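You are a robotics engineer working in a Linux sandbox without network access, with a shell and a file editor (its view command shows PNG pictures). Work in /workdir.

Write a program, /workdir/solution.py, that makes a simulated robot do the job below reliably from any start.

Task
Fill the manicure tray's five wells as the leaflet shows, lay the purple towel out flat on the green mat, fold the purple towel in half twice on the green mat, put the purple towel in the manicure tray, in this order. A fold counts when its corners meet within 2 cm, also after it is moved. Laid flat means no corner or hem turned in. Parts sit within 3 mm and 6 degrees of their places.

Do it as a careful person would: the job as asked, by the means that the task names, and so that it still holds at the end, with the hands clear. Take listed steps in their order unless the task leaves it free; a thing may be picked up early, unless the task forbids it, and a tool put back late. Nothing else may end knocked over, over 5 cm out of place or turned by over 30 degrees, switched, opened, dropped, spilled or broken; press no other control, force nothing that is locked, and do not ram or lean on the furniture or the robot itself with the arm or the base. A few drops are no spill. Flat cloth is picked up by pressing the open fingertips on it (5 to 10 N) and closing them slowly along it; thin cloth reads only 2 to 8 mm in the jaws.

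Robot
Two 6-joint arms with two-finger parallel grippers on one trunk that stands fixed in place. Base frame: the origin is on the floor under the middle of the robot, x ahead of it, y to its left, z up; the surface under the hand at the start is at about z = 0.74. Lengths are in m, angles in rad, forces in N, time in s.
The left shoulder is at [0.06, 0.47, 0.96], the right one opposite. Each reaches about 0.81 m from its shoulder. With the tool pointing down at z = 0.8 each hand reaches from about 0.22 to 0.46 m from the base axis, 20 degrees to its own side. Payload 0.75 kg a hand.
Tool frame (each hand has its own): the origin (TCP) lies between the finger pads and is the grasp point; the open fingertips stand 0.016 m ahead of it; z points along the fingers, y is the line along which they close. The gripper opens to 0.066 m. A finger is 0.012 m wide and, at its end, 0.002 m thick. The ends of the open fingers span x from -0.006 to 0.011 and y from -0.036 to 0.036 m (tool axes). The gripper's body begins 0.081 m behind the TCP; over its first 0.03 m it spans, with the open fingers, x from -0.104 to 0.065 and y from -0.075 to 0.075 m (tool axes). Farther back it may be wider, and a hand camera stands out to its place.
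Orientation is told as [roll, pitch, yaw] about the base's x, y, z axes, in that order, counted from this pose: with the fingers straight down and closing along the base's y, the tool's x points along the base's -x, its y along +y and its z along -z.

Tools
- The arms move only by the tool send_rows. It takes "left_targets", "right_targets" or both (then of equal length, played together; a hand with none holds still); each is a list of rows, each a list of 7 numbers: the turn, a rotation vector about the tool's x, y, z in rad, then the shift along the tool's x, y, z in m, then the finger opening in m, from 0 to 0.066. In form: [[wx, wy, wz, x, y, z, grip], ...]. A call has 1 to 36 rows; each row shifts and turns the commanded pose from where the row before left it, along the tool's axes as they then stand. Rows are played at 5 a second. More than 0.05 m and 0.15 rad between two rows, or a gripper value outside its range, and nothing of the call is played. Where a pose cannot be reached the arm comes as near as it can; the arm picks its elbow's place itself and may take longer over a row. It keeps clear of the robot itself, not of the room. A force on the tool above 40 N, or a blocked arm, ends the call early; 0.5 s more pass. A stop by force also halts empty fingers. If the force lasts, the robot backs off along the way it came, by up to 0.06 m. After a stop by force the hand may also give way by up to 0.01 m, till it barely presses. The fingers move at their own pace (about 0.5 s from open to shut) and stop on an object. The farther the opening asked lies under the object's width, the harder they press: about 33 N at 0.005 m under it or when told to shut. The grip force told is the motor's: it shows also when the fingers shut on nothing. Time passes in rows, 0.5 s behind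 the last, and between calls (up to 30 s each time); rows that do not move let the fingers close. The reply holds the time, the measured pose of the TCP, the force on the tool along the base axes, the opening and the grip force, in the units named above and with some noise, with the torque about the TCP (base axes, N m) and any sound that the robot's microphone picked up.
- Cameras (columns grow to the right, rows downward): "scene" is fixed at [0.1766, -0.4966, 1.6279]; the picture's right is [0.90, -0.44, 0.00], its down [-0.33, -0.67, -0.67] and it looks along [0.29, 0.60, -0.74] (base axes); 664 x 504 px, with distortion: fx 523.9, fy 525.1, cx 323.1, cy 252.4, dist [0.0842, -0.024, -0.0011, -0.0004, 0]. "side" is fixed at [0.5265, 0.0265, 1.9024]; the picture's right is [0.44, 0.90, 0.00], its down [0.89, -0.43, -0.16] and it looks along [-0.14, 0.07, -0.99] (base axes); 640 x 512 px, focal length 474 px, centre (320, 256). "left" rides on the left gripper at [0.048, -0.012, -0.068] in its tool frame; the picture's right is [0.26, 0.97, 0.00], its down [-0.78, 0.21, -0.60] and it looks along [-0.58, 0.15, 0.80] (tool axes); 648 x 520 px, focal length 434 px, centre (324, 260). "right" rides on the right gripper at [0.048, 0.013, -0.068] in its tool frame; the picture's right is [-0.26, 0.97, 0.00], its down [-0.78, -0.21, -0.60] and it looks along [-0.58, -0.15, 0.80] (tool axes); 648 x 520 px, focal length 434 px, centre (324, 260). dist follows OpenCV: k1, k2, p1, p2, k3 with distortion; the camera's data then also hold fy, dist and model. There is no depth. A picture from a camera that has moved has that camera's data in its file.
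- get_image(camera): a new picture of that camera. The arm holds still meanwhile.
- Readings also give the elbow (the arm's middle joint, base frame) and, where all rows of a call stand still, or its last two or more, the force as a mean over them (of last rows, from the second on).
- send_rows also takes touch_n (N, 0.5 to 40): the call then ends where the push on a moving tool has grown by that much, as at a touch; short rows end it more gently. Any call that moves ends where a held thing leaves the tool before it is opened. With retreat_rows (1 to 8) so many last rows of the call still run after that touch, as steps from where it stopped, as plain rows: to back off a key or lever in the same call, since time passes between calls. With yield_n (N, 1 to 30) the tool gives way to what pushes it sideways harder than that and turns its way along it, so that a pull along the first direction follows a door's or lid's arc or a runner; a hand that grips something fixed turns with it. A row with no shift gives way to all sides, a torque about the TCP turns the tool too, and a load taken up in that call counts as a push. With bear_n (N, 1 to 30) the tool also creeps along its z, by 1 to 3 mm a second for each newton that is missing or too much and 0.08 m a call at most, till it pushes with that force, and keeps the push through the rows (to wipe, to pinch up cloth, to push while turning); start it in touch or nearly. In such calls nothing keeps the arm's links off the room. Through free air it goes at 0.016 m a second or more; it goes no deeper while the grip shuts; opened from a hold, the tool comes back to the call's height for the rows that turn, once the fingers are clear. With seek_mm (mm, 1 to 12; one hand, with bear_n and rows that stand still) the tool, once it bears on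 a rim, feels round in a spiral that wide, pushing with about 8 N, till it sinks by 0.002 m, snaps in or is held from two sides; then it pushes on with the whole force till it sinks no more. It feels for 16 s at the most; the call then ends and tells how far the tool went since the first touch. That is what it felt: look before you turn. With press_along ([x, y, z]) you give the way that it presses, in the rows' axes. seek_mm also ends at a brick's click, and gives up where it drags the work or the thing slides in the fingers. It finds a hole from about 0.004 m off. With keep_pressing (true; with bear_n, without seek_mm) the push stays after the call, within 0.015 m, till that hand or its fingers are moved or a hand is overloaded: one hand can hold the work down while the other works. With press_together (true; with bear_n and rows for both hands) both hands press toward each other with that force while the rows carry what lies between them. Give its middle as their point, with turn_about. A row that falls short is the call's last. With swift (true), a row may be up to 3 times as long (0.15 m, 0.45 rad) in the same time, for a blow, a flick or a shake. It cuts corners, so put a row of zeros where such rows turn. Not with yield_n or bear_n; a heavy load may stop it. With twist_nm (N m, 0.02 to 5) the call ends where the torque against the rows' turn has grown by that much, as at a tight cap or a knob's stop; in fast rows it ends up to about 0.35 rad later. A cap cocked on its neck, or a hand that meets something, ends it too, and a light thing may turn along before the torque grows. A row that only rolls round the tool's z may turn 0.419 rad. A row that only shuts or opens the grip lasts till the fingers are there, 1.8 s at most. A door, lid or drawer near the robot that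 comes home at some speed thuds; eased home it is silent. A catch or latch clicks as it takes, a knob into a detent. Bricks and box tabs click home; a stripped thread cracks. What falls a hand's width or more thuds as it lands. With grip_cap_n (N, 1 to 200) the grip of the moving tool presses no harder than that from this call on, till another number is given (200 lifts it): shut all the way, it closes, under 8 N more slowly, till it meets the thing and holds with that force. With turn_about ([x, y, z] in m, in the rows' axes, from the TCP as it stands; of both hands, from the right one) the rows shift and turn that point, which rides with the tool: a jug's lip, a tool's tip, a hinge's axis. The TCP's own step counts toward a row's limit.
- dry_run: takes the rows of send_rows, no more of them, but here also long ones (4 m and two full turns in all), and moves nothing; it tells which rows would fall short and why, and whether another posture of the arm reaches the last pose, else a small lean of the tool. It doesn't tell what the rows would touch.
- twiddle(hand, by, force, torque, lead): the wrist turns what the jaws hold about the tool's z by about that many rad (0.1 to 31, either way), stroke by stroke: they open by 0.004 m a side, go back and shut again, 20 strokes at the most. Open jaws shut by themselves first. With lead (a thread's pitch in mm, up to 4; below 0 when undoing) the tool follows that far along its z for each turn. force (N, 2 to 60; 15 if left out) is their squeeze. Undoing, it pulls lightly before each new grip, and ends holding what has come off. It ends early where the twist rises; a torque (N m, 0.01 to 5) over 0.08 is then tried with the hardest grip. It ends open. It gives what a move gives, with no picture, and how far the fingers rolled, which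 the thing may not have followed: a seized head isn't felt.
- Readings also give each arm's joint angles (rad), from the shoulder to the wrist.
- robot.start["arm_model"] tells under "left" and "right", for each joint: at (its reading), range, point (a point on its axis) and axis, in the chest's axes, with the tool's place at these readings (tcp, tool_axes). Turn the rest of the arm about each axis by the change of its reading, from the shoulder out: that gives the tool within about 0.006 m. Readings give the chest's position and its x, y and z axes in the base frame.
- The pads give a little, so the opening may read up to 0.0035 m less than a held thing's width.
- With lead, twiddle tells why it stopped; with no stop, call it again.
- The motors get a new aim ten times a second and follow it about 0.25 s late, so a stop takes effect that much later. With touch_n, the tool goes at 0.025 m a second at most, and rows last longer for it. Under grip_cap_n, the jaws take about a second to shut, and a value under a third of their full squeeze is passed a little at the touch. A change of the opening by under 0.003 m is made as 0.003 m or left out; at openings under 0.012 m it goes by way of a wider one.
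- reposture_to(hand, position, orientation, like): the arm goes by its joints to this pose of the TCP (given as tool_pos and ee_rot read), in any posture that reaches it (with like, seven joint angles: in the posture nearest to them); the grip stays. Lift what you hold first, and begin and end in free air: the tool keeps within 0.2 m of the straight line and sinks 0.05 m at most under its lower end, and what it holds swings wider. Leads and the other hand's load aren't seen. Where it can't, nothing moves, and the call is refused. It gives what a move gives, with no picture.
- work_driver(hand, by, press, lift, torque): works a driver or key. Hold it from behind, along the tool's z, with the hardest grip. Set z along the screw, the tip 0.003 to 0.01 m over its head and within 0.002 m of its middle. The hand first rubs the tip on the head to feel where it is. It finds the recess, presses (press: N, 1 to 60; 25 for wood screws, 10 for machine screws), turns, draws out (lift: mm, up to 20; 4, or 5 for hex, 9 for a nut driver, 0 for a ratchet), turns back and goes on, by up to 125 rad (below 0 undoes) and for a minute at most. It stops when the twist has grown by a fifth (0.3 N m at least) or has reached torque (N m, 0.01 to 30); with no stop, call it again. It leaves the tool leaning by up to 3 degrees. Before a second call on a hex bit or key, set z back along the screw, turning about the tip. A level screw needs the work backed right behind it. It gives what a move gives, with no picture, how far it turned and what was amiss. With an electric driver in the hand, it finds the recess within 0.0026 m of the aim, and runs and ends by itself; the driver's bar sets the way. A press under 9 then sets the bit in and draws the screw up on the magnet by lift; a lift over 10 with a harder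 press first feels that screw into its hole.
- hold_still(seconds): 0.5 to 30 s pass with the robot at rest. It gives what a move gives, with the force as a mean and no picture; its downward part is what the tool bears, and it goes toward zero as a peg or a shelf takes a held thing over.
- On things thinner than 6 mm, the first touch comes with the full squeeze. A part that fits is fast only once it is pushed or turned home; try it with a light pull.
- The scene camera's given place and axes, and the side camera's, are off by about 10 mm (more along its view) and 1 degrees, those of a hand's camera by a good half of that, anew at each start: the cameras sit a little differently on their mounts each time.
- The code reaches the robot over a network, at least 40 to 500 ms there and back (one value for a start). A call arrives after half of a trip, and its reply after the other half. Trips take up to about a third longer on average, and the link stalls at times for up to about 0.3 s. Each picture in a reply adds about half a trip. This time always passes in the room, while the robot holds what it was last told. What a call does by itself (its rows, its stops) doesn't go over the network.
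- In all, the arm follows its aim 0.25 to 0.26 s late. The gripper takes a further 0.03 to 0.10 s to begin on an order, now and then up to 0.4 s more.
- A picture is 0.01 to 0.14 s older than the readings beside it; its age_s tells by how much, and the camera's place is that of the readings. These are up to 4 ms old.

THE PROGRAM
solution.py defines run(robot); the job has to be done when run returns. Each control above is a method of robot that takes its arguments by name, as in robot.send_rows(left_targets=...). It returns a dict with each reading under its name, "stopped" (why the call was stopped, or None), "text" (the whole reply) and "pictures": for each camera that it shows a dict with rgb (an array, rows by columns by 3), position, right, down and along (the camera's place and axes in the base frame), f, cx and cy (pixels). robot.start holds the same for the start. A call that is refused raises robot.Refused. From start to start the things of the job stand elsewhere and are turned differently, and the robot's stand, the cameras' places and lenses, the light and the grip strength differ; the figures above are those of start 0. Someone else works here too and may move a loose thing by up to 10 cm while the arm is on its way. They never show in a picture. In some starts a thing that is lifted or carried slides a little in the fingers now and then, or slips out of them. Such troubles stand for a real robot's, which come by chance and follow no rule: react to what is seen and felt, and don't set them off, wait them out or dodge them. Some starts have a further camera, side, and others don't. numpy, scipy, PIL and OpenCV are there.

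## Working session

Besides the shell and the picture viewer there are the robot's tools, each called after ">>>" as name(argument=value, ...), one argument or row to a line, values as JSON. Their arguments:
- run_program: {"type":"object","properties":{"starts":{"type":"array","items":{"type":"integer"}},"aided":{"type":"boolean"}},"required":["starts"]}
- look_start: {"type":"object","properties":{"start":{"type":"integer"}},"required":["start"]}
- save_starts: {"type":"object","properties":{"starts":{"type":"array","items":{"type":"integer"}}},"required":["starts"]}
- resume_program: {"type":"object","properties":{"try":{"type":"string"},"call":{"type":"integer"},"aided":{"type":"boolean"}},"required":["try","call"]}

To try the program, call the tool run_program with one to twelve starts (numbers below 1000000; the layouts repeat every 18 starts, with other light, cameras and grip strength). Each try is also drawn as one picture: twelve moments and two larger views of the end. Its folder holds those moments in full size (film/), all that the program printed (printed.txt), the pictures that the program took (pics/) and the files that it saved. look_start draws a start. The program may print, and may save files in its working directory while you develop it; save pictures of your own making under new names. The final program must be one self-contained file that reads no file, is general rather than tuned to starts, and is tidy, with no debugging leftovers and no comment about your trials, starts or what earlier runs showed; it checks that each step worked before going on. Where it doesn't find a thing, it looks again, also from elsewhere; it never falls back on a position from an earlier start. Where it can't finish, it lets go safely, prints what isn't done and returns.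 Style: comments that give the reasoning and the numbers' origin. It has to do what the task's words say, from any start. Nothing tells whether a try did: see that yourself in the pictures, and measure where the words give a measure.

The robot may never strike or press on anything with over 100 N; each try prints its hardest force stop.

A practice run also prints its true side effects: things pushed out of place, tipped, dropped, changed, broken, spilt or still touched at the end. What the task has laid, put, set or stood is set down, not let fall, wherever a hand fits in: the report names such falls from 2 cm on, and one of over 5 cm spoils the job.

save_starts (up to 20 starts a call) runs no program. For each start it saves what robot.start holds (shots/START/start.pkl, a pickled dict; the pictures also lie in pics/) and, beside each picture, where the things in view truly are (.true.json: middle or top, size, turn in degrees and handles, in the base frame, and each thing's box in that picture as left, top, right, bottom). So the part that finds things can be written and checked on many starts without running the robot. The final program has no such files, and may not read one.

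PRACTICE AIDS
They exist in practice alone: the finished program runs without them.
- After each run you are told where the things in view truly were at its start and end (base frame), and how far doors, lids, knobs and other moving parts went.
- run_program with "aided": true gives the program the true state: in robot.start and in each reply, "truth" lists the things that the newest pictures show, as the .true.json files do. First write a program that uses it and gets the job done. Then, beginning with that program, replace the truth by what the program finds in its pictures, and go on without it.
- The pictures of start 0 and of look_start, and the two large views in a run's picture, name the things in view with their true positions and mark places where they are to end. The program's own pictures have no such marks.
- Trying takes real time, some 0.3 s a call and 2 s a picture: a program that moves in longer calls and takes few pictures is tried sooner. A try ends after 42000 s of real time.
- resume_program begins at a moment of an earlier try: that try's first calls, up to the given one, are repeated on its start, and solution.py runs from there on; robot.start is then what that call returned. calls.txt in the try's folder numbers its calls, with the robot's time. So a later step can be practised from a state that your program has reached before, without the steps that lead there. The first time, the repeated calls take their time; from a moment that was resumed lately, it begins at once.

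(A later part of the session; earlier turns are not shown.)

```bash
cd /workdir && cat exp/r2.py; cat exp/go.py exp/e10.py exp/dbg.py mk.sh res.sh last.sh
```

```text
def snap(t, tag, cams=('scene',)):
    for c in cams: t.rig.look(c)
    note('  ', tag, *['%s w%.1f nip%s' % (k[0], t.rig.width(k) * 1000, (t.rig.tool(k).outer(NIP) * 1000 - [0, 0, 740]).round().astype(int)) for k in t.hands.holding], tw())
def rel(tag, q=None):
    C=np.array(TRUTH['purple towel']['own_corners'])*1000
    a=np.array([0,1.]) if q is None else unit(q[2]+q[3]-q[0]-q[1])
    D=(C[:,:2]-C[:,:2].mean(0))@np.array([-left_of(a),a]).T
    note('RESULT',tag,'spread %.0f'%cdist(D,D).max(),*[np.r_[d,c[2]-740].round().astype(int) for d,c in zip(D,C)],'turn %.0f'%(np.degrees(heading(a))-90))
def truthc(t):
    W=t.bench.mat@Pose(at_height(TRUTH['green matT']['top'],.74),np.eye(3)).inv()
    return W.outer(np.array(TRUTH['purple towel']['own_corners']))
def look_packet(t, c, tag):
    v = t.hands.glance(np.array(c) + [[-.08, -.11], [.08, -.11], [.08, .11], [-.08, .11]], [], 0.3)
    q = Footprint(v, MAT_Z + 0.02).quad()
    rel(tag, q); note('quad',*(q*1000))
    return q
def ridge_plan(self, side, point, across, opening, least=0.0):
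    bearing = heading(outward(side, point))
    yaw = bearing + wrap(heading(across) + np.pi / 2 - bearing, np.pi)
    for lean in np.arange(least, 0.8, 0.06) * np.sign(towards(yaw) @ outward(side, point)[:2]):
        R = tool_axes(yaw, lean, yaw)
        tool = Pose(self.bench.ground(point) - R @ NIP, R)
        if self.bench.allows(side, tool, 0.008):
            return (lean ** 2, opening, tool, tool.shifted(at_height(1e-6 * across, 0)))
    return (np.inf, None, None, None)
Hands.ridge_plan = ridge_plan
def fold1(t, corners, delta=0.001, opening=0.04, psi=0.0, inside=0.018, face=0.0):
    hands = t.hands
    nr, fr, fl, nl = corners
    away = unit(fr + fl - nr - nl)
    pts = {'left': (nl + fl) / 2, 'right': (nr + fr) / 2}
    pts = {k: p + inside * MIRROR[k] * left_of(away) + delta * away for k, p in pts.items()}
    hands.pinch({k: hands.ridge_plan(k, p, towards(heading(away) + psi), opening, 0.3) for k, p in pts.items()})
    span = norm(pts['left'] - pts['right']) - 0.003
    l0 = {k: hands.lean(k) for k in pts}
    mat = t.bench.mat.p; y = mat[1] + 0.015; x1 = mat[0] - 0.025; x0 = max(0.23, mat[0] + TABLE_FRONT - 0.03)
    def carry(stops, lean, **o):
        hands.carry({k: [at_height([x, y] - INWARD[k] * span / 2, MAT_Z + z) for x, z in stops] for k in pts}, {k: face for k in pts},
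                    {k: l0[k] + [lean, 0] for k in pts}, **o)
    carry([(pts['left'][0], 0.16), (x0, 0.18)], 0.0, step=0.02, rest=2)
    snap(t, 'hung', ('left',))
    carry([(x0, 0.125), (x1 - 0.13, 0.1), (x1 - 0.06, 0.06), (x1, 0.02)], -0.5, step=0.012)
    hands.let_go({k: np.array([1.0, 0]) for k in pts})
    return t.see(np.array([x1 - 0.07, y]) + [[-.07, -.2], [.07, -.2], [.07, .2], [-.07, .2]], 0.36, MAT_Z + LAYER).quad()
def fold2(t, corners, short=0.024, aside=0.03, lean=0.9, low=0.05, zend=0.024):
    hands, side = t.hands, "left"
    nr, fr, fl, nl = corners
    along = unit(nl + fl - nr - fr); away = -left_of(along)
    hands.pinch({side: hands.pinch_plan(side, nr + aside * away, along, 2, slack=0.1)})
    note('lean', hands.lean(side) * 57)
    end = nl + aside * away - short * along; start = hands.nip(side)[:2]; L = norm(end - start)
    def carry(stops, lean, **o):
        hands.carry({side: [at_height(end + dx * away - y * along, MAT_Z + z) for dx, y, z in stops]}, {side: heading(along)}, {side: -lean * along}, **o)
    carry([(0.005, L - 0.03, 0.09), (0.015, L - 0.1, 0.145), (0.02, L / 2, 0.16)], 0.1, step=0.015)
    snap(t, 'top', ('scene', 'left'))
    carry([(0.015, 0.11, 0.13), (0.005, low + 0.02, 0.075), (0, low, zend + 0.012)], lean, step=0.012)
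    note('lean', hands.lean(side) * 57)
    snap(t, 'near', ('left',))
    hands.settle({side: at_height(end, MAT_Z + zend)})
    hands.let_go({side: along})
    return look_packet(t, end + 0.05 * away - 0.08 * along, 'fold2')
def lowpair(t):
    C = truthc(t); return C[np.argsort(C[:, 2])[:2], :2]
def fold2(t, corners, short=0.026, aside=0.028, lean=0.5, zend=0.024, deeper=0.006):
    hands, side = t.hands, "left"
    nr, fr, fl, nl = corners
    along = unit(nl + fl - nr - fr); away = -left_of(along)
    C = truthc(t)[:, :2]; B = C[np.argsort(C[:, 1])[:2]]
    edge = B.mean(0) + along * ((B - B.mean(0)) @ along).min()
    G = Hands.pinch_plan.__globals__; G['BITE'] += deeper + np.ptp(B @ along) / 2
    hands.pinch({side: hands.pinch_plan(side, edge + aside * away, along, 2, slack=0.1)}); G['BITE'] = 0.03
    end = nl + aside * away - short * along; start = hands.nip(side)[:2]; L = norm(end - start)
    def carry(stops, lean, **o):
        hands.carry({side: [at_height(end + dx * away - y * along, MAT_Z + z) for dx, y, z in stops]}, {side: heading(along)}, {side: -lean * along}, **o)
    carry([(0.005, L - 0.03, 0.09), (0.02, L - 0.1, 0.16), (0.03, L / 2, 0.19), (0.03, 0.15, 0.175)], 0.1, step=0.015)
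    snap(t, 'top', ('left',))
    end = lowpair(t).mean(0) + aside * away - short * along
    carry([(0.025, 0.06, 0.125), (0.015, 0.015, 0.065)], lean, step=0.012)
    hands.settle({side: at_height(end, MAT_Z + zend)})
    hands.let_go({side: along})
    return look_packet(t, end + 0.05 * away - 0.08 * along, 'fold2')
def fold1c(self, corners, shift=0.013, short=0.03):
    hands = self.hands
    near_right, far_right, far_left, near_left = corners
    away = unit(far_right + far_left - near_right - near_left)
    inward = {side: unit(away + MIRROR[side] * left_of(away)) for side in SHOULDER}
    ends = {side: at_height(corner + short * away + (shift + 0.012 * MIRROR[side]) * left_of(away), MAT_Z + 0.016)
            for side, corner in (("left", near_left), ("right", near_right))}
    hands.pinch(self.far_corner_plans(corners))
    arch = ((0.2, 0.08), (0.45, 0.115), (0.7, 0.095), (0.88, 0.06))
    hands.carry({side: [at_height(hands.nip(side) + share * (end - hands.nip(side)), MAT_Z + z) for share, z in arch]
                 for side, end in ends.items()}, {side: heading(-inward[side]) for side in ends},
                {side: 0.6 * inward[side] for side in ends}, step=0.015)
    hands.settle(ends)
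    hands.let_go({side: -inward[side] for side in ends})
    return self.see([near_right, (near_right + far_right) / 2, (near_left + far_left) / 2, near_left], 0.36, MAT_Z + LAYER).quad()
def front_look(t, point, side='left', d=0.2):
    tool = t.bench.viewpoint(side, at_height(point, MAT_Z + 0.01), -2.6, d, 0.0) or t.bench.viewpoint(side, at_height(point + [.04, 0], MAT_Z + 0.01), -2.6, d, 0.0)
    t.bench.travel({side: tool, OTHER[side]: t.bench.hub(OTHER[side])}, rest=1)
    t.rig.look(side)
def restow(t, q, bite=0.05):
    hands, side = t.hands, "left"
    C = truthc(t)[:, :2]; i = np.argmin(norm(q - C.mean(0)))
    d = unit(q[i - 2] - C.mean(0)); p = C.mean(0) + d * ((C - C.mean(0)) @ d).min()
    G = Hands.pinch_plan.__globals__; G['BITE'] = bite - 0.015
    hands.pinch({side: hands.pinch_plan(side, p + 0.004 * d, d, 4, slack=0.1)}); G['BITE'] = 0.03
    n = hands.nip(side)[:2]; L = norm(q[i - 2] - n)
    def carry(stops, lean=0.0, **o):
        hands.carry({side: [at_height(n + s * L * d, MAT_Z + z * L) for s, z in stops]}, {side: heading(d)}, {side: lean * d}, **o)
    carry([(0.25, 0.6), (0.6, 1.0), (0.9, 1.35)], step=0.018, rest=3)
    snap(t, 'hung', ('scene', 'left'))
    carry([(0.9, 1.1), (0.65, 0.9), (0.35, 0.62), (0.08, 0.32)], 0.5, step=0.012)
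    hands.settle({side: at_height(n - 0.02 * d, MAT_Z + 0.018)})
    hands.let_go({side: -0.6 * d})
    return look_packet(t, q.mean(0), 'stow')
def tug(t, corners, aside=0.028, pull=0.015, lean=0.75):
    hands, side = t.hands, "left"
    nr, fr, fl, nl = corners
    along = unit(nl + fl - nr - fr); away = -left_of(along)
    edge = nl + aside * away
    G = Hands.pinch_plan.__globals__; G['BITE'] += 0.005
    hands.pinch({side: hands.pinch_plan(side, edge, -along, 2, slack=0.1)}); G['BITE'] = 0.03
    snap(t, 'tug up', ('left',))
    hands.carry({side: [at_height(edge - 0.025 * along, MAT_Z + 0.03), at_height(edge + (pull - 0.02) * along, MAT_Z + 0.02)]}, {side: heading(-along)}, {side: -lean * along}, step=0.008)
    note('lean', hands.lean(side) * 57)
    snap(t, 'tugged', ('left',))
    hands.let_go({side: along})
    q = t.see(corners, 0.36, MAT_Z + LAYER).quad()
    note('RESULT tug', tw())
    return q
def close_look(t, side, point, yaw, d=0.2, z=0.008):
    tool = next(filter(None, (t.bench.viewpoint(side, at_height(point, MAT_Z + z), yaw, d + e) for e in (0, .03, .06, .1))))
    t.bench.travel({side: tool}, MAT_Z + 0.12, rest=1)
    v = t.rig.look(side); t.bench.register([v]); return v
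def tug(t, corners, aside=0.024, layers=1, k=0.0, lean=0.6, bite=0.0):
    hands, side = t.hands, "left"
    nr, fr, fl, nl = corners
    along = unit(nl + fl - nr - fr); away = -left_of(along)
    edge = nl + aside * away
    G = Hands.pinch_plan.__globals__; G['BITE'] += bite
    c, o, w, s = hands.pinch_plan(side, edge, -along, layers, slack=0.1); G['BITE'] = 0.03
    hands.pinch({side: (c, o, w, s.shifted(at_height(k * o * along, 0)))})
    snap(t, 'tug up', ('left',))
    close_look(t, 'right', nr + .03 * away, -1.0)
    for pull in (-0.02, -0.012, -0.004):
        hands.carry({side: [at_height(edge + pull * along, MAT_Z + 0.018)]}, {side: heading(-along)}, {side: -lean * along}, step=0.008)
        snap(t, 'tugged', ('right', 'left'))
    hands.let_go({side: along})
    q = t.see(corners, 0.36, MAT_Z + LAYER).quad()
    note('RESULT tug', tw())
    return q
def scoop(t, side, edge, inward, layers=2, bite=0.04, margin=0.01, roll=0.7, turn_at=0.02, pics=('left',)):
    hands, rig, bench = t.hands, t.rig, t.bench
    pin = edge + bite * inward; opening = bite + margin; thick = 0.004 * (layers - 1)
    bearing = heading(outward(side, pin))
    yaw = bearing + wrap(heading(inward) + np.pi / 2 - bearing, np.pi)
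    def pose(R, width, r, ahead=0.0):
        return hands.astride(at_height(pin - inward * (width * np.cos(r) - ahead), MAT_Z), inward, R, width, r)
    for lean in np.arange(0, 0.8, 0.06) * np.sign(towards(yaw) @ outward(side, pin)[:2]):
        R = tool_axes(yaw, lean, yaw)
        if bench.allows(side, pose(R, opening, thick / opening), 0.012) and bench.allows(side, pose(R, .02, .2), 0.012): break
    wide = pose(R, opening, thick / opening)
    bench.travel({OTHER[side]: bench.hub(OTHER[side])})
    bench.travel({side: wide.shifted(UP * 0.09)}, TABLE_Z + 0.16, grips={side: opening})
    rig.creep({side: wide.shifted(UP * 0.03)}, [0.5, 1.0])
    press = -UP * (0.001 + 0.025 * norm((wide.p - SHOULDER[side])[:2]) ** 2)
    def sn(tag):
        snap(t, tag + ' w%.1f miss%s F%s' % (rig.width(side) * 1000, rig.miss(side)[3:] * 1000, rig.reply[side + '_contact_force']), pics)
    rig.move(side, wide.shifted(press), 0.008); sn('down')
    for w in (0.035, turn_at):
        rig.follow({side: [pose(R, w, min(roll, thick / w)).shifted(press)]}, 0.002, grips={side: w}); sn('closing')
    rig.move(side, pose(R, turn_at, min(roll, thick / turn_at)).shifted(press * 0.3), 0.004)
    rig.move(side, pose(R, turn_at, roll, 0.005).shifted(press * 0.0), 0.008); sn('rolled')
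    shut = pose(R, 0.0, roll, -0.005)
    rig.follow({side: [shut]}, 0.003, grips={side: 0.0}, rest=3, grip_cap_n=200); sn('shut')
    hands.holding[side] = wrap(hands.yaw(side) - heading(inward))
    rig.trim[side][:] = 0
    rig.move(side, shut.shifted(UP * 0.045), 0.012); sn('up')
def fold2L(t, corners, short=0.022, aside=0.024, lean=0.8, **k):
    hands, side = t.hands, "left"
    nr, fr, fl, nl = corners
    along = unit(nl + fl - nr - fr); away = -left_of(along)
    scoop(t, side, nr + aside * along, away, **k)
    end = nl + short * away - aside * along; L = norm(end - hands.nip(side)[:2])
    def carry(stops, face, lean, **o):
        hands.carry({side: [at_height(end + dx * away - y * along, MAT_Z + z) for dx, y, z in stops]}, {side: heading(away) + face}, {side: lean * away}, **o)
        note('lean', hands.lean(side) * 57)
    carry([(0, L - 0.03, 0.1), (0, L - 0.1, 0.16)], 0.8, 1.2, step=0.015)
    carry([(0, L / 2, 0.185)], np.pi / 2, 1.3, step=0.015)
    snap(t, 'top', ('scene', 'left',))
    carry([(0, 0.1, 0.165)], 2.3, 1.2, step=0.015)
    end = lowpair(t).mean(0) + short * away - aside * along
    carry([(0, 0.04, 0.11), (0, 0.01, 0.06)], np.pi * .99, lean, step=0.012)
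    snap(t, 'near', ('scene',))
    hands.settle({side: at_height(end, MAT_Z + 0.024)})
    hands.let_go({side: -away})
    return look_packet(t, end + 0.05 * away - 0.08 * along, 'fold2')
def fold2(t, corners, short=0.028, aside=0.028, zend=0.024, deeper=0.003, draw=0.04):
    hands, side = t.hands, "left"
    nr, fr, fl, nl = corners
    along = unit(nl + fl - nr - fr); away = -left_of(along)
    C = truthc(t)[:, :2]; B = C[np.argsort(-C[:, 1])[:2]]
    edge = B.mean(0) + along * ((B - B.mean(0)) @ along).max()
    G = Hands.pinch_plan.__globals__; G['BITE'] += deeper + np.ptp(B @ along) / 2
    hands.pinch({side: hands.pinch_plan(side, edge + aside * away, -along, 2, slack=0.1)}); G['BITE'] = 0.03
    end = nr + aside * away + short * along; start = hands.nip(side)[:2]; L = norm(end - start)
    def carry(stops, lean, **o):
        hands.carry({side: [at_height(end + dx * away + y * along, MAT_Z + z) for dx, y, z in stops]}, {side: heading(-along)}, {side: lean * away}, **o)
    carry([(0.005, L - 0.03, 0.09), (0.03, L - 0.07, 0.15 + draw), (0.03, L / 2 + draw, 0.19), (0.03, 0.15 + draw, 0.175)], 0.1, step=0.015)
    snap(t, 'top', ('left',))
    end = lowpair(t).mean(0) + aside * away + short * along
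    carry([(0.025, 0.06, 0.125), (0.015, 0.015, 0.065)], 0.3, step=0.012)
    hands.settle({side: at_height(end, MAT_Z + zend)}); note('lean', hands.lean(side) * 57)
    hands.let_go({side: -along})
    return look_packet(t, end + 0.05 * away + 0.08 * along, 'fold2')
n=variant()
q=fold1(t,q,**[dict(psi=-0.2,inside=0.025,opening=.05),dict(psi=-0.35,inside=.025,opening=.048),dict(psi=-0.5,inside=.025,opening=.036)][n])
note('RESULT fold1',tw());ckpt(b,'f2',q=q)
exec(open('/workdir/exp/r2.py').read())
SPYPICS=['laid']
def variant():
    n=int(open('/workdir/variant').read());open('/workdir/variant','w').write(str(n+1));note('variant',n);return n
@spied
def run(robot):
    VERB.clear()
    b,tag,ex=restore(robot);t=Towel(b)
    q=ex['q'] if 'q' in ex and tag!='lay1' else t.see(np.array(TRUTH['purple towel']['own_corners'])[:,:2],.45).quad();note('quad',*(q*1000))
    exec(open('/workdir/exp/go.py').read(),{**globals(),**locals()})

# ---- development only ----
import pickle, time, traceback
np.set_printoptions(precision=1, suppress=True, linewidth=200)
LOG=[]; TRUTH={}; T0=time.time()
def T_up(r):
    for t in r.get('truth') or []: TRUTH[t['name']+('T' if 'top' in t else '')]=t
class Spy:
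    def __init__(s,robot): s._r=robot; s.start=robot.start; s.Refused=robot.Refused; s.n=0; s.t=0; T_up(robot.start)
    def __getattr__(s,name):
        def f(**kw):
            s.n+=1; r=getattr(s._r,name)(**kw); T_up(r); s.t=r.get('t',s.t)
            if name=='get_image': s.pic=r['pictures'][kw['camera']]
            ex={k:r[k] for k in r if k not in s.start and 'allow' not in k and 'mean' not in k and k not in('taken','truth')}
            if ex or r['stopped']: note('!!',name,r['stopped'],ex)
            return r
        return f
SPY=None
import builtins
NOTES=[]
def note(*a): NOTES.append(' '.join(map(str,(f'[{SPY.n} {SPY.t:.0f}s v{len(LOG)}]',)+a)))
def print(*a,**k): note('##',*a)
_look=Rig.look
def look(self,camera,picture=None):
    v=_look(self,camera,picture); p=dict(picture or SPY.pic)
    p['rgb']=cv2.imencode('.png',p['rgb'])[1]
    v.idx=len(LOG); e=dict(n=SPY.n,cam=camera,pic=p,truth=dict(TRUTH),x=self.cal.x.copy(),slot=self.cal.slot,tools={k:(self.tool(k).p,self.tool(k).R,self.width(k)) for k in SHOULDER})
    LOG.append(e); v.entry=e; LIVE.add(v)
    return v
import weakref
LIVE=weakref.WeakSet()
cv2.setNumThreads(1)
View.__del__=lambda v:hasattr(v,"entry") and freeze(v)
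def freeze(v): v.entry.update(pose=(v.pose.p,v.pose.R),gains=v.gains,hidden=np.packbits(v.hidden),joints=v.joints)
Rig.look=look
def dump():
    for v in LIVE: freeze(v)
    pickle.dump(LOG,open('log.pkl','wb'))
def spied(f):
    def run(robot):
        global SPY
        SPY=Spy(robot)
        try: f(SPY)
        except Exception: note(traceback.format_exc()[-900:]);builtins.print(traceback.format_exc()[-200:])
        dump(); note('end real',round(time.time()-T0),'cpu',round(time.process_time()),'MB',__import__('resource').getrusage(0).ru_maxrss//1000);open('notes.txt','w').write('\n'.join(NOTES)+'\n');builtins.print(NOTES[-1])
    return run
NM=dict(zip(PARTS,['remover bottle','nail buffer block','cuticle cream jar','red polish bottle','pink polish bottle']))
def true_pose(b,part):
    if NM[part] not in TRUTH: return None
    W=b.mat@Pose(at_height(TRUTH['green matT']['top'],.74),np.eye(3)).inv();t=TRUTH[NM[part]]
    return W@Pose(t['centre'],turn_z(np.radians(t['yaw']-90))),t['tilt']
def vs_truth(b,part,pose):
    t=true_pose(b,part)
    if t is None: return ''
    return 'err',(pose.outer(UP*part.height/2)-t[0].p)*1000,'yaw %.0f'%np.degrees(wrap(heading(pose.R[:,0])-heading(t[0].R[:,0]),np.pi/2 if part.square else 2*np.pi)),'tilt %.0f/%s'%(np.degrees(np.arccos(min(1,pose.R[2,2]))),t[1])
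def hook(cls,name,after=None,before=None):
    f=getattr(cls,name)
    def g(self,*a,**k):
        if before: before(self,*a)
        r=f(self,*a,**k)
        if after: after(self,r,*a)
        return r
    setattr(cls,name,g)
_fp=fit_part;LAST=[0]
def fit_part(views,part,guesses,modes):
    pose,c=_fp(views,part,guesses,modes);LAST[0]=round(float(c),2)
    for v in views: v.entry['fit']=(PARTS.index(part),pose.p,pose.R,c,guesses[0].p,guesses[0].R,np.array(modes))
    return pose,c
hook(Filling,'locate',lambda s,r,p:note('locate',p.name,r.p*1000,LAST,*vs_truth(s.bench,p,r)))
hook(Filling,'plan',lambda s,r,*a:note('plan',r[0],'lean',LEANS[r[1][1]],r[2].p*1000))
hook(Filling,'expect',lambda s,r,k,*a:note('expect',LAST,'miss',s.rig.miss(k)*1000))
hook(Filling,'measure_hold',lambda s,r,k,*a:note('hold',LAST,'w %.1f'%(s.rig.width(k)*1000),s.bench.loads[k][1].p*1000,'miss',s.rig.miss(k)*1000,*vs_truth(s.bench,s.bench.loads[k][0],r)))
hook(Filling,'release',before=lambda s,k,p:note('release miss',s.rig.miss(k)*1000,'tray',s.rig.cal.x[s.rig.cal.slot['tray']]*1000))
hook(Bench,'sweep',before=lambda s:note('sweep'))
def _mv(s,r,paths,step=0.03,*a):
    if step<=0.01 and VERB: note('   miss',*[s.miss(k)*1000 for k in paths])
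VERB=[1]
hook(Rig,'follow',_mv)
def _tr(s,r,views):
    W=s.mat@Pose(at_height(TRUTH['green matT']['top'],.74),np.eye(3)).inv() if TRUTH else None
    for v in views: v.entry['x']=s.cal.x.copy()
    if W and VERB:
        t=W.inv()@s.tray;tt=TRUTH['manicure tray'];note('   reg',r,'tray err',(t.p-tt['centre'])[:2]*1000,'%.1f'%(np.degrees(heading(t.R[:,0]))-tt['yaw']),tt['centre'])
hook(Bench,'register',_tr)
import os,glob
def _enc(o):
    if isinstance(o,Pose): return ('P',o.p,o.R)
    if isinstance(o,Part): return ('Q',PARTS.index(o))
    if isinstance(o,dict): return ('D',[(_enc(k),_enc(v)) for k,v in o.items()])
    return ('V',o)
def _dec(o):
    return Pose(o[1],o[2]) if o[0]=='P' else PARTS[o[1]] if o[0]=='Q' else {_dec(k):_dec(v) for k,v in o[1]} if o[0]=='D' else o[1]
def ckpt(b,tag,**extra):
    g=b.rig
    d=dict(tag=tag,t=SPY.t,q=np.r_[g.reply['left_joint angles'],g.reply['right_joint angles']],cal=_enc(vars(g.cal)),places=_enc(b.places),extra=_enc(extra),truth=dict(TRUTH),reply={k:v for k,v in g.reply.items() if k!='pictures'},
           rig=_enc({k:v for k,v in vars(g).items() if k not in('robot','reply','cal')}))
    pickle.dump(d,open(f'ckpt_{SPY.n}.pkl','wb'));note('CKPT',tag)
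def restore(robot):
    s=robot.start;best=None
    C=[pickle.load(open(f,'rb')) for f in glob.glob('/workdir/runs/*/ckpt_*.pkl')] if not EMB else pickle.loads(__import__('base64').b64decode(EMB))
    q=np.r_[s['left_joint angles'],s['right_joint angles']] if 'left_joint angles' in s else None
    d=min(C,key=lambda d:abs(d['t']-s['t'])*.01+(0 if q is None else norm(d['q']-q)))
    note('restored',d['tag'],d['t'],s['t'],None if q is None else norm(d['q']-q))
    g=Rig.__new__(Rig);vars(g).update(_dec(d['rig']));g.robot=robot;g.reply=d['reply'];g.cal=Calibration.__new__(Calibration);vars(g.cal).update(_dec(d['cal']))
    b=Bench(g);b.places=_dec(d['places']);TRUTH.update({**d['truth'],**TRUTH})
    return b,d['tag'],_dec(d['extra'])
EMB=None
def tw():
    t=TRUTH.get('purple towel')
    return '' if not t else ' '.join(','.join('%d'%round(x*1000-(740 if i==2 else 0)) for i,x in enumerate(c)) for c in t['own_corners'])+' open %s top %d'%(t['lies_open'],t['top_z']*1000-740)
SPYPICS=[1]
def _spy(s,tag,sides):
    if SPYPICS:
        for k in sides: s.rig.look(k)
    note('  ',tag,*['%s w%.1f f%.0f miss%s F%s'%(k[0],s.rig.width(k)*1000,s.rig.reply[k+'_finger_force'],s.rig.miss(k)[3:]*1000,s.rig.reply[k+'_contact_force']) for k in sides],tw())
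Hands.spy=_spy
def _fpr(s,r,views,*a):
    for v in views: v.entry['pts']=[(at_height(s.outline[::2],MAT_Z+.002),(0,255,255))]
    note('footprint %.4f'%s.area,*['%d,%d:%d'%(*(c[0]*1000),np.degrees(c[2])) for c in s.corners()[:7]],'|',tw())
hook(Footprint,'__init__',_fpr)
hook(Towel,'hang',lambda s,r,k:note('hang',k,'L %.3f'%r,'nip',s.rig.tool(k).outer(NIP)*1000-[0,0,740],tw()))
hook(Towel,'free_hem',lambda s,r,f:note('free_hem',r and ({k:p[2].p*1000 for k,p in r[0].items()},r[1:])))
hook(Towel,'lies_flat',lambda s,r,f:note('flat?',r,*(f.quad()*1000),cdist(f.quad(),f.outline).min(1)*1000))
hook(Towel,'inspect',lambda s,r,c,z:(note('inspect',{k:v[0]*1000 for k,v in c.items()},tw()),[v.entry.update(insp=(c[k],z)) for k in r for v in r[k]]))
for _n in ('fold_lengthwise','fold_across','stow'):
    hook(Towel,_n,before=lambda s,q,_n=_n:(note('quad',*(q*1000)),ckpt(s.bench,_n,q=q)))
hook(Towel,'open_out',before=lambda s,f:ckpt(s.bench,'open_out',at=f.middle))
hook(Towel,'spread',before=lambda s,*a:ckpt(s.bench,'spread',at=s.last_seen))
def _spy(s,tag,sides):
    if tag in SPYPICS:
        for k in sides: s.rig.look(k)
    note('  ',tag,*['%s w%.1f nip%s miss%s'%(k[0],s.rig.width(k)*1000,(s.rig.tool(k).outer(NIP)*1000-[0,0,740]).round().astype(int),(s.rig.miss(k)[3:]*1000).round().astype(int)) for k in sides],tw() if tag in SPYPICS else '')
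Hands.spy=_spy
SPYPICS=['up','laid','high','draped']
#!/bin/sh
cd /workdir; cat src/*.py exp/dbg.py exp/$1.py > solution.py; python3 -c "exec(open('solution.py').read())"; date
#!/bin/sh
# res.sh n : result lines of the n newest runs
cd /workdir; for d in $(ls runs | tail -$1); do echo $d; grep "RESULT\|Error\|Setback\|##$2" runs/$d/notes.txt | cut -c1-190; done
#!/bin/sh
# last.sh cols scale first : notes and pictures of the newest run
cd /workdir; d=$(ls runs | tail -1); grep -v "footprint\|!! send_rows None" runs/$d/notes.txt | cut -c1-200; n=$(grep -o ' v[0-9]*\] end' runs/$d/notes.txt | tr -dc 0-9); C=1 python3 show.py $1 $2 $(echo $d | sed s/start//) $3:$n
```

```bash
cd /workdir && cat src/a_kin.py src/b_view.py
```

```text
import itertools

import cv2
import numpy as np
from scipy import ndimage
from scipy.spatial import cKDTree
from scipy.spatial.distance import cdist
from scipy.spatial.transform import Rotation

# ======================================================================================
# Geometry and kinematics
# ======================================================================================

TABLE_Z = 0.74                          # from the robot's data sheet
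MAT_Z = TABLE_Z + 0.003                 # the mat is 3 mm thick
OPEN = 0.066                            # widest opening of the jaws
TIP = 0.016                             # the fingertips stand this far ahead of the TCP
UP = np.array([0.0, 0.0, 1.0])
DOWN_POSE = np.diag([-1.0, 1.0, -1.0])  # tool axes when ee_rot reads zero

# Link lengths and joint ranges, taken from robot.start["arm_model"].
SHOULDER = {"left": np.array([0.06, 0.47, 0.96]), "right": np.array([0.06, -0.47, 0.96])}
MIRROR = {"left": -1.0, "right": 1.0}   # the left arm counts its three roll joints backwards
UPPER_ARM = np.array([0.0596, 0.0, 0.3])
FOREARM = 0.3
HAND = 0.1997
# The elbow (straight at 0.2) and the wrist (straight at 0) are kept bent, off their singularities,
# and the forearm is not rolled over.
JOINT_LOW = np.array([-3.0, -1.78, 0.30, -1.8, 0.22, -3.0])
JOINT_HIGH = np.array([3.0, 1.205, 3.05, 1.8, 2.17, 3.0])
RESERVE = np.array([0, 0, 0, 0.6, 0.06, 0.1])   # planned poses leave this much more for corrections


def unit(v):
    v = np.asarray(v, float)
    return v / np.maximum(np.linalg.norm(v, axis=-1, keepdims=True), 1e-12)


def norm(v):
    return np.linalg.norm(v, axis=-1)


def wrap(angle, period=2 * np.pi):
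    return (angle + period / 2) % period - period / 2


def heading(v):
    return np.arctan2(v[1], v[0])


def towards(angle):
    return np.array([np.cos(angle), np.sin(angle)])


def left_of(v):
    v = np.asarray(v, float)
    return np.stack([-v[..., 1], v[..., 0]], axis=-1)


def at_height(xy, z):
    xy = np.asarray(xy, float)[..., :2]
    return np.concatenate([xy, np.broadcast_to(np.asarray(z, float)[..., None], xy.shape[:-1] + (1,))], axis=-1)


def turn(rotvec):
    return cv2.Rodrigues(np.asarray(rotvec, float))[0]


def turn_of(matrix):
    return Rotation.from_matrix(matrix).as_rotvec()


def turn_z(angle):
    return turn(UP * angle)


class Pose:
    """A place and three axes (the columns of R) in some outer frame."""

    def __init__(self, p, R):
        self.p, self.R = np.array(p, float), np.array(R, float)

    def __matmul__(self, other):
        return Pose(self.p + self.R @ other.p, self.R @ other.R)

    def inv(self):
        return Pose(-self.R.T @ self.p, self.R.T)

    def outer(self, points):
        return np.asarray(points) @ self.R.T + self.p

    def inner(self, points):
        return (np.asarray(points) - self.p) @ self.R

    def shifted(self, shift):
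        return Pose(self.p + shift, self.R)

    def nudged(self, twist):
        """Turned by twist[:3] about its own origin and shifted by twist[3:], both in outer axes."""
        return Pose(self.p + twist[3:], turn(twist[:3]) @ self.R)

    def twist_to(self, other):
        return np.r_[turn_of(other.R @ self.R.T), other.p - self.p]

    def ahead(self, distance):
        return self.shifted(self.R[:, 2] * distance)

    def blend(self, other, share):
        return Pose(self.p + share * (other.p - self.p), self.R @ turn(share * turn_of(self.R.T @ other.R)))


def tool_axes(yaw, lean=0.0, lean_to=0.0):
    """Fingers down, camera facing `yaw`, then the fingertips swung by `lean` towards `lean_to`."""
    return turn(lean * np.array([np.sin(lean_to), -np.cos(lean_to), 0.0])) @ turn_z(yaw) @ DOWN_POSE


def joint_frames(side, q):
    """A point on each joint's axis, the axes, and the tool's pose, for six joint angles."""
    m = MIRROR[side]
    chain = (((0, 0, 0), (0, 0, m)), ((0, 0, 0), (0, 1, 0)), (UPPER_ARM, (0, 1, 0)),
             ((0, 0, FOREARM), (0, 0, m)), ((0, 0, 0), (0, 1, 0)), ((0, 0, 0), (0, 0, m)))
    p, R, points, axes = SHOULDER[side], np.eye(3), [], []
    for (link, axis), angle in zip(chain, q):
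        p = p + R @ link
        points.append(p)
        axes.append(R @ axis)
        R = R @ turn(np.multiply(axis, angle))
    return np.array(points), np.array(axes), Pose(p + R[:, 2] * HAND, R)


def joints_for(side, pose):
    """Elbow-up joint angles for a tool pose; beyond the arm's length, those of the straight arm."""
    w = pose.p - HAND * pose.R[:, 2] - SHOULDER[side]
    upper, crank = norm(UPPER_ARM), np.arctan2(UPPER_ARM[0], UPPER_ARM[2])
    cos_bend = np.clip((w @ w - upper ** 2 - FOREARM ** 2) / (2 * upper * FOREARM), -1, 1)
    bend, swing = np.arccos(cos_bend), heading(w)
    lift = (np.arctan2(norm(w[:2]), w[2]) - crank
            - np.arctan2(FOREARM * np.sin(bend), upper + FOREARM * cos_bend))
    R = (turn_z(swing) @ turn([0, lift + bend + crank, 0])).T @ pose.R
    m = MIRROR[side]
    return np.array([m * swing, lift, bend + crank, m * np.arctan2(R[1, 2], R[0, 2]),
                     np.arccos(np.clip(R[2, 2], -1, 1)), m * np.arctan2(R[2, 1], -R[2, 0])])


def outward(side, point):
    """The level direction in which the arm stretches to get to a point."""
    return at_height(unit(np.asarray(point)[:2] - SHOULDER[side][:2]), 0.0)


def reachable(side, pose, spare=0.012, reserve=0.0):
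    """Whether the arm gets there with `spare` metres of stretch left for corrections."""
    q = joints_for(side, pose.shifted(outward(side, pose.p) * spare))
    return bool(np.all(q > JOINT_LOW - reserve) and np.all(q < JOINT_HIGH + reserve))


def within_reach(side, pose):
    """The pose itself, or else one that is drawn in and turned towards an easy lean as little as need be."""
    if reachable(side, pose, 0.0, RESERVE):
        return pose
    way = outward(side, pose.p)
    swing = np.cross(pose.R[:, 2], unit(0.7 * way - UP))
    for amount in np.linspace(0.1, 3.0, 60) ** 2:
        for back, share in ((0.05, 0.0), (0.0, 1.0), (0.035, 0.7)):
            nearer = pose.nudged(np.r_[swing * min(share * amount, 1.2), -way * back * amount])
            if reachable(side, nearer, 0.0, RESERVE):
                return nearer
    return joint_frames(side, np.clip(joints_for(side, pose), JOINT_LOW, JOINT_HIGH))[2]


# ======================================================================================
# Pictures
# ======================================================================================

# Hue (middle, half width; degrees) and saturation range of each paint after white balance,
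# measured in pictures of the things.
PAINTS = {
    "green": (152, 32, 0.19, 0.60),
    "purple": (268, 24, 0.18, 0.80),
    "wood": (35, 14, 0.27, 0.69),
    "orange": (36, 12, 0.62, 1.00),
    "mint": (135, 45, 0.045, 0.16),
    "blue": (209, 14, 0.36, 1.00),
    "red": (355, 11, 0.52, 1.00),
    "pink": (338, 16, 0.19, 0.52),
}


def sample(image, pixels):
    """Bilinear values of an image at [..., (column, row)]."""
    pixels = np.asarray(pixels, float)
    where = [pixels[..., 1].ravel(), pixels[..., 0].ravel()]
    planes = [image] if image.ndim == 2 else np.moveaxis(image, 2, 0)
    values = [ndimage.map_coordinates(plane, where, output=float, order=1, mode="nearest") for plane in planes]
    return np.stack(values, -1).reshape(pixels.shape[:-1] + image.shape[2:])


def disc(radius):
    return cv2.getStructuringElement(cv2.MORPH_ELLIPSE, (2 * radius + 1, 2 * radius + 1))


def grown(mask, radius):
    return cv2.dilate(mask.astype(np.uint8), disc(radius)) > 0


def shrunk(mask, radius):
    return cv2.erode(mask.astype(np.uint8), disc(radius)) > 0


def blobs(mask, least=1):
    """The connected patches of a mask, largest first."""
    _, labels, stats, _ = cv2.connectedComponentsWithStats(mask.astype(np.uint8))
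    areas = stats[1:, cv2.CC_STAT_AREA]
    return [labels == i + 1 for i in np.argsort(-areas)[:16] if areas[i] >= least]


def outlines(mask, smooth=2.0):
    """Each outer contour of a mask as smoothed points with their outward normals."""
    found = []
    for contour in cv2.findContours(mask.astype(np.uint8), cv2.RETR_EXTERNAL, cv2.CHAIN_APPROX_NONE)[0]:
        if len(contour) >= 12:
            points = ndimage.gaussian_filter1d(contour[:, 0].astype(float), smooth, axis=0, mode="wrap")
            found.append((points, left_of(unit(np.roll(points, -1, 0) - np.roll(points, 1, 0)))))
    return found


def white_gains(rgb, guess):
    """Channel gains that make the grey table and walls neutral; `guess` if too little of them shows."""
    pixels = rgb[::4, ::4].reshape(-1, 3).astype(np.float32) + 0.5
    shares = pixels / pixels.mean(1, keepdims=True)
    # A lamp tints along the red-blue axis only, which rules out the mat and the towel.
    usable = (pixels.min(1) > 70) & (pixels.max(1) < 250) & (np.abs(shares[:, 1] - 1) < 0.06)
    gains = np.array([0.95, 0.99, 1.07], np.float32)
    for spread in (0.22, 0.12):
        grey = usable & (np.ptp(shares * gains, axis=1) < spread)
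        if grey.mean() < 0.06:
            return gains if guess is None else guess
        gains = 1 / np.median(shares[grey], axis=0)
    return gains


class View:
    """One picture, its colours, and the best known pose of the camera that took it."""

    def __init__(self, camera, picture, gains=None):
        self.camera = camera
        axes = np.array([picture["right"], picture["down"], picture["along"]], float).T
        self.told = Pose(picture["position"], Rotation.from_matrix(axes).as_matrix())
        self.pose = self.told
        self.f = float(picture["f"])
        self.focal = np.array([self.f, picture.get("fy", self.f)])
        self.centre = np.array([picture["cx"], picture["cy"]]) - 0.5   # indices count pixel middles
        self.dist = np.array(picture.get("dist", np.zeros(5)), float)
        raw = np.asarray(picture["rgb"], np.uint8)
        self.shape = raw.shape[:2]
        self.gains = white_gains(raw, gains)
        self.rgb = cv2.GaussianBlur(raw.astype(np.float32), (0, 0), 0.7) * (self.gains / 255).astype(np.float32)
        self.hidden = np.zeros(self.shape, bool)   # where the robot itself is in the way
        self.joints = None                         # of the arm that carries the camera
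        self.tray = None                           # its frame; it hides the feet of parts in the wells
        self.paints = {}                           # the masks worked out so far
        self.marks = {}                            # rays along the landmarks' outlines

    @property
    def sat(self):
        return cv2.cvtColor(self.rgb, cv2.COLOR_RGB2HSV)[..., 1]

    @property
    def value(self):
        return cv2.cvtColor(self.rgb, cv2.COLOR_RGB2HSV)[..., 2]

    def paint(self, name):
        if name not in self.paints:
            middle, spread, low, high = PAINTS[name]
            hue, sat, value = cv2.split(cv2.cvtColor(self.rgb, cv2.COLOR_RGB2HSV))
            # The hue of nearly black pixels is noise, hence the bound on the chroma.
            self.paints[name] = ((np.abs(np.abs(hue - middle) - 180) > 180 - spread) & (sat > low) & (sat <= high)
                                 & (sat * value > min(0.045, 0.4 * low)))
        return self.paints[name]

    def pixel_size(self, point):
        return norm(point - self.pose.p) / self.f

    def _bend(self, xy):
        k1, k2, p1, p2, k3 = self.dist
        x, y = xy[..., 0], xy[..., 1]
        r2 = np.minimum(x * x + y * y, 2.0)
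        gain = 1 + r2 * (k1 + r2 * (k2 + r2 * k3))
        return np.stack([x * gain + 2 * p1 * x * y + p2 * (r2 + 2 * x * x),
                         y * gain + p1 * (r2 + 2 * y * y) + 2 * p2 * x * y], axis=-1)

    def project(self, points, pose=None):
        local = (pose or self.pose).inner(points)
        flat = np.clip(local[..., :2] / np.maximum(local[..., 2:], 1e-3), -20, 20)
        return self._bend(flat) * self.focal + self.centre

    def rays(self, pixels):
        """Unit rays through pixels, in the camera's own axes."""
        bent = (np.asarray(pixels, float) - self.centre) / self.focal
        flat = bent
        for _ in range(6 if self.dist.any() else 0):
            flat = flat + bent - self._bend(flat)
        return unit(at_height(flat, 1.0))

    def on_level(self, pixels, z):
        rays = self.rays(pixels) @ self.pose.R.T
        return self.pose.p + rays * (z - self.pose.p[2]) / np.minimum(rays[..., 2:], -1e-3)

    def shows(self, pixels, border=3):
        """Which pixels lie inside the picture and clear of the robot."""
        pixels = np.asarray(pixels, float)
        inside = np.all((pixels >= border) & (pixels <= np.array(self.shape[::-1]) - 1 - border), axis=-1)
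        return inside & (sample(self.hidden.view(np.uint8), pixels) == 0)

    def edge_points(self, mask, beyond, most=160):
        """Sub-pixel points of a mask's outline, where the mask `beyond` lies just outside it."""
        found = outlines(mask)
        if not found:
            return np.zeros((0, 2))
        points, normals = (np.vstack(part) for part in zip(*found))
        keep = self.shows(points - 3 * normals) & self.shows(points + 4 * normals)
        for reach in (4, 6):
            keep &= sample(beyond.view(np.uint8), points + reach * normals) > 0.5
        every = int(keep.sum()) // most + 1
        points, normals = points[keep][::every], normals[keep][::every]
        # The edge lies where the tint is half way from inside to outside. Brightness is left
        # out, since contact shadows darken the ground right beside an edge.
        steps = np.arange(-3.0, 4.01, 0.5)
        colours = sample(self.rgb, points[:, None] + steps[:, None] * normals[:, None])
        tints = colours / (colours.sum(-1, keepdims=True) + 0.02)
        across = (tints[:, 0] - tints[:, -1])[:, None]
        inside = np.clip(((tints - tints[:, -1:]) * across).sum(-1) / ((across ** 2).sum(-1) + 1e-9), 0, 1)
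        return points + normals * (steps[0] - 0.25 + 0.5 * inside.sum(1))[:, None]


def box_gap(rays, eye, low, high):
    """Angle by which each ray from `eye` passes outside the outline of a box (all in its axes)."""
    bounds = np.array([low, high]) - eye
    seen = np.array([bounds[0] > 0, bounds[1] < 0])
    planes = []
    for a, b in ((0, 1), (1, 2), (2, 0)):
        for i in (0, 1):
            for j in (0, 1):
                if seen[i, a] != seen[j, b]:   # an outline edge joins a seen and an unseen face
                    plane = np.zeros(3)
                    plane[a], plane[b] = bounds[j, b], -bounds[i, a]
                    planes.append(plane if plane @ (bounds[0] + bounds[1]) < 0 else -plane)
    if not planes:
        return np.full(len(rays), -1.0)
    return (rays @ unit(planes).T).max(axis=1)


def hull_gap(points, corners):
    """Signed distance of plane points from the convex hull of `corners`; negative inside."""
    ring = corners[cv2.convexHull(corners.astype(np.float32), returnPoints=False)[:, 0]]
    normals = -left_of(unit(np.roll(ring, -1, 0) - ring))
    return (points @ normals.T - (ring * normals).sum(1)).max(axis=-1)


def hull_mask(shape, corners):
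    mask = np.zeros(shape, np.uint8)
    cv2.fillConvexPoly(mask, cv2.convexHull(np.round(corners * 8).astype(np.int32)), 1, shift=3)
    return mask > 0


def robust_fit(gaps, guess, spread, scales):
    """Gauss-Newton fit that holds each unknown near its guess and ignores outliers.

    `gaps` maps the unknowns to errors in pixels, `spread` is how far each unknown may be off,
    and `scales` gives, round by round, the error beyond which a point stops counting.
    """
    guess, spread = np.asarray(guess, float), np.asarray(spread, float)
    off = np.zeros(len(guess))
    for scale in scales:
        x = guess + off * spread
        errors = gaps(x)
        slopes = np.array([(gaps(x + step) - errors) / 1e-3 for step in np.diag(spread * 1e-3)])
        weighted = slopes / (1 + (errors / scale) ** 2) ** 2
        off -= np.linalg.solve(weighted @ slopes.T + np.eye(len(x)), weighted @ errors + off)
    x = guess + off * spread
    return x, gaps(x)
```

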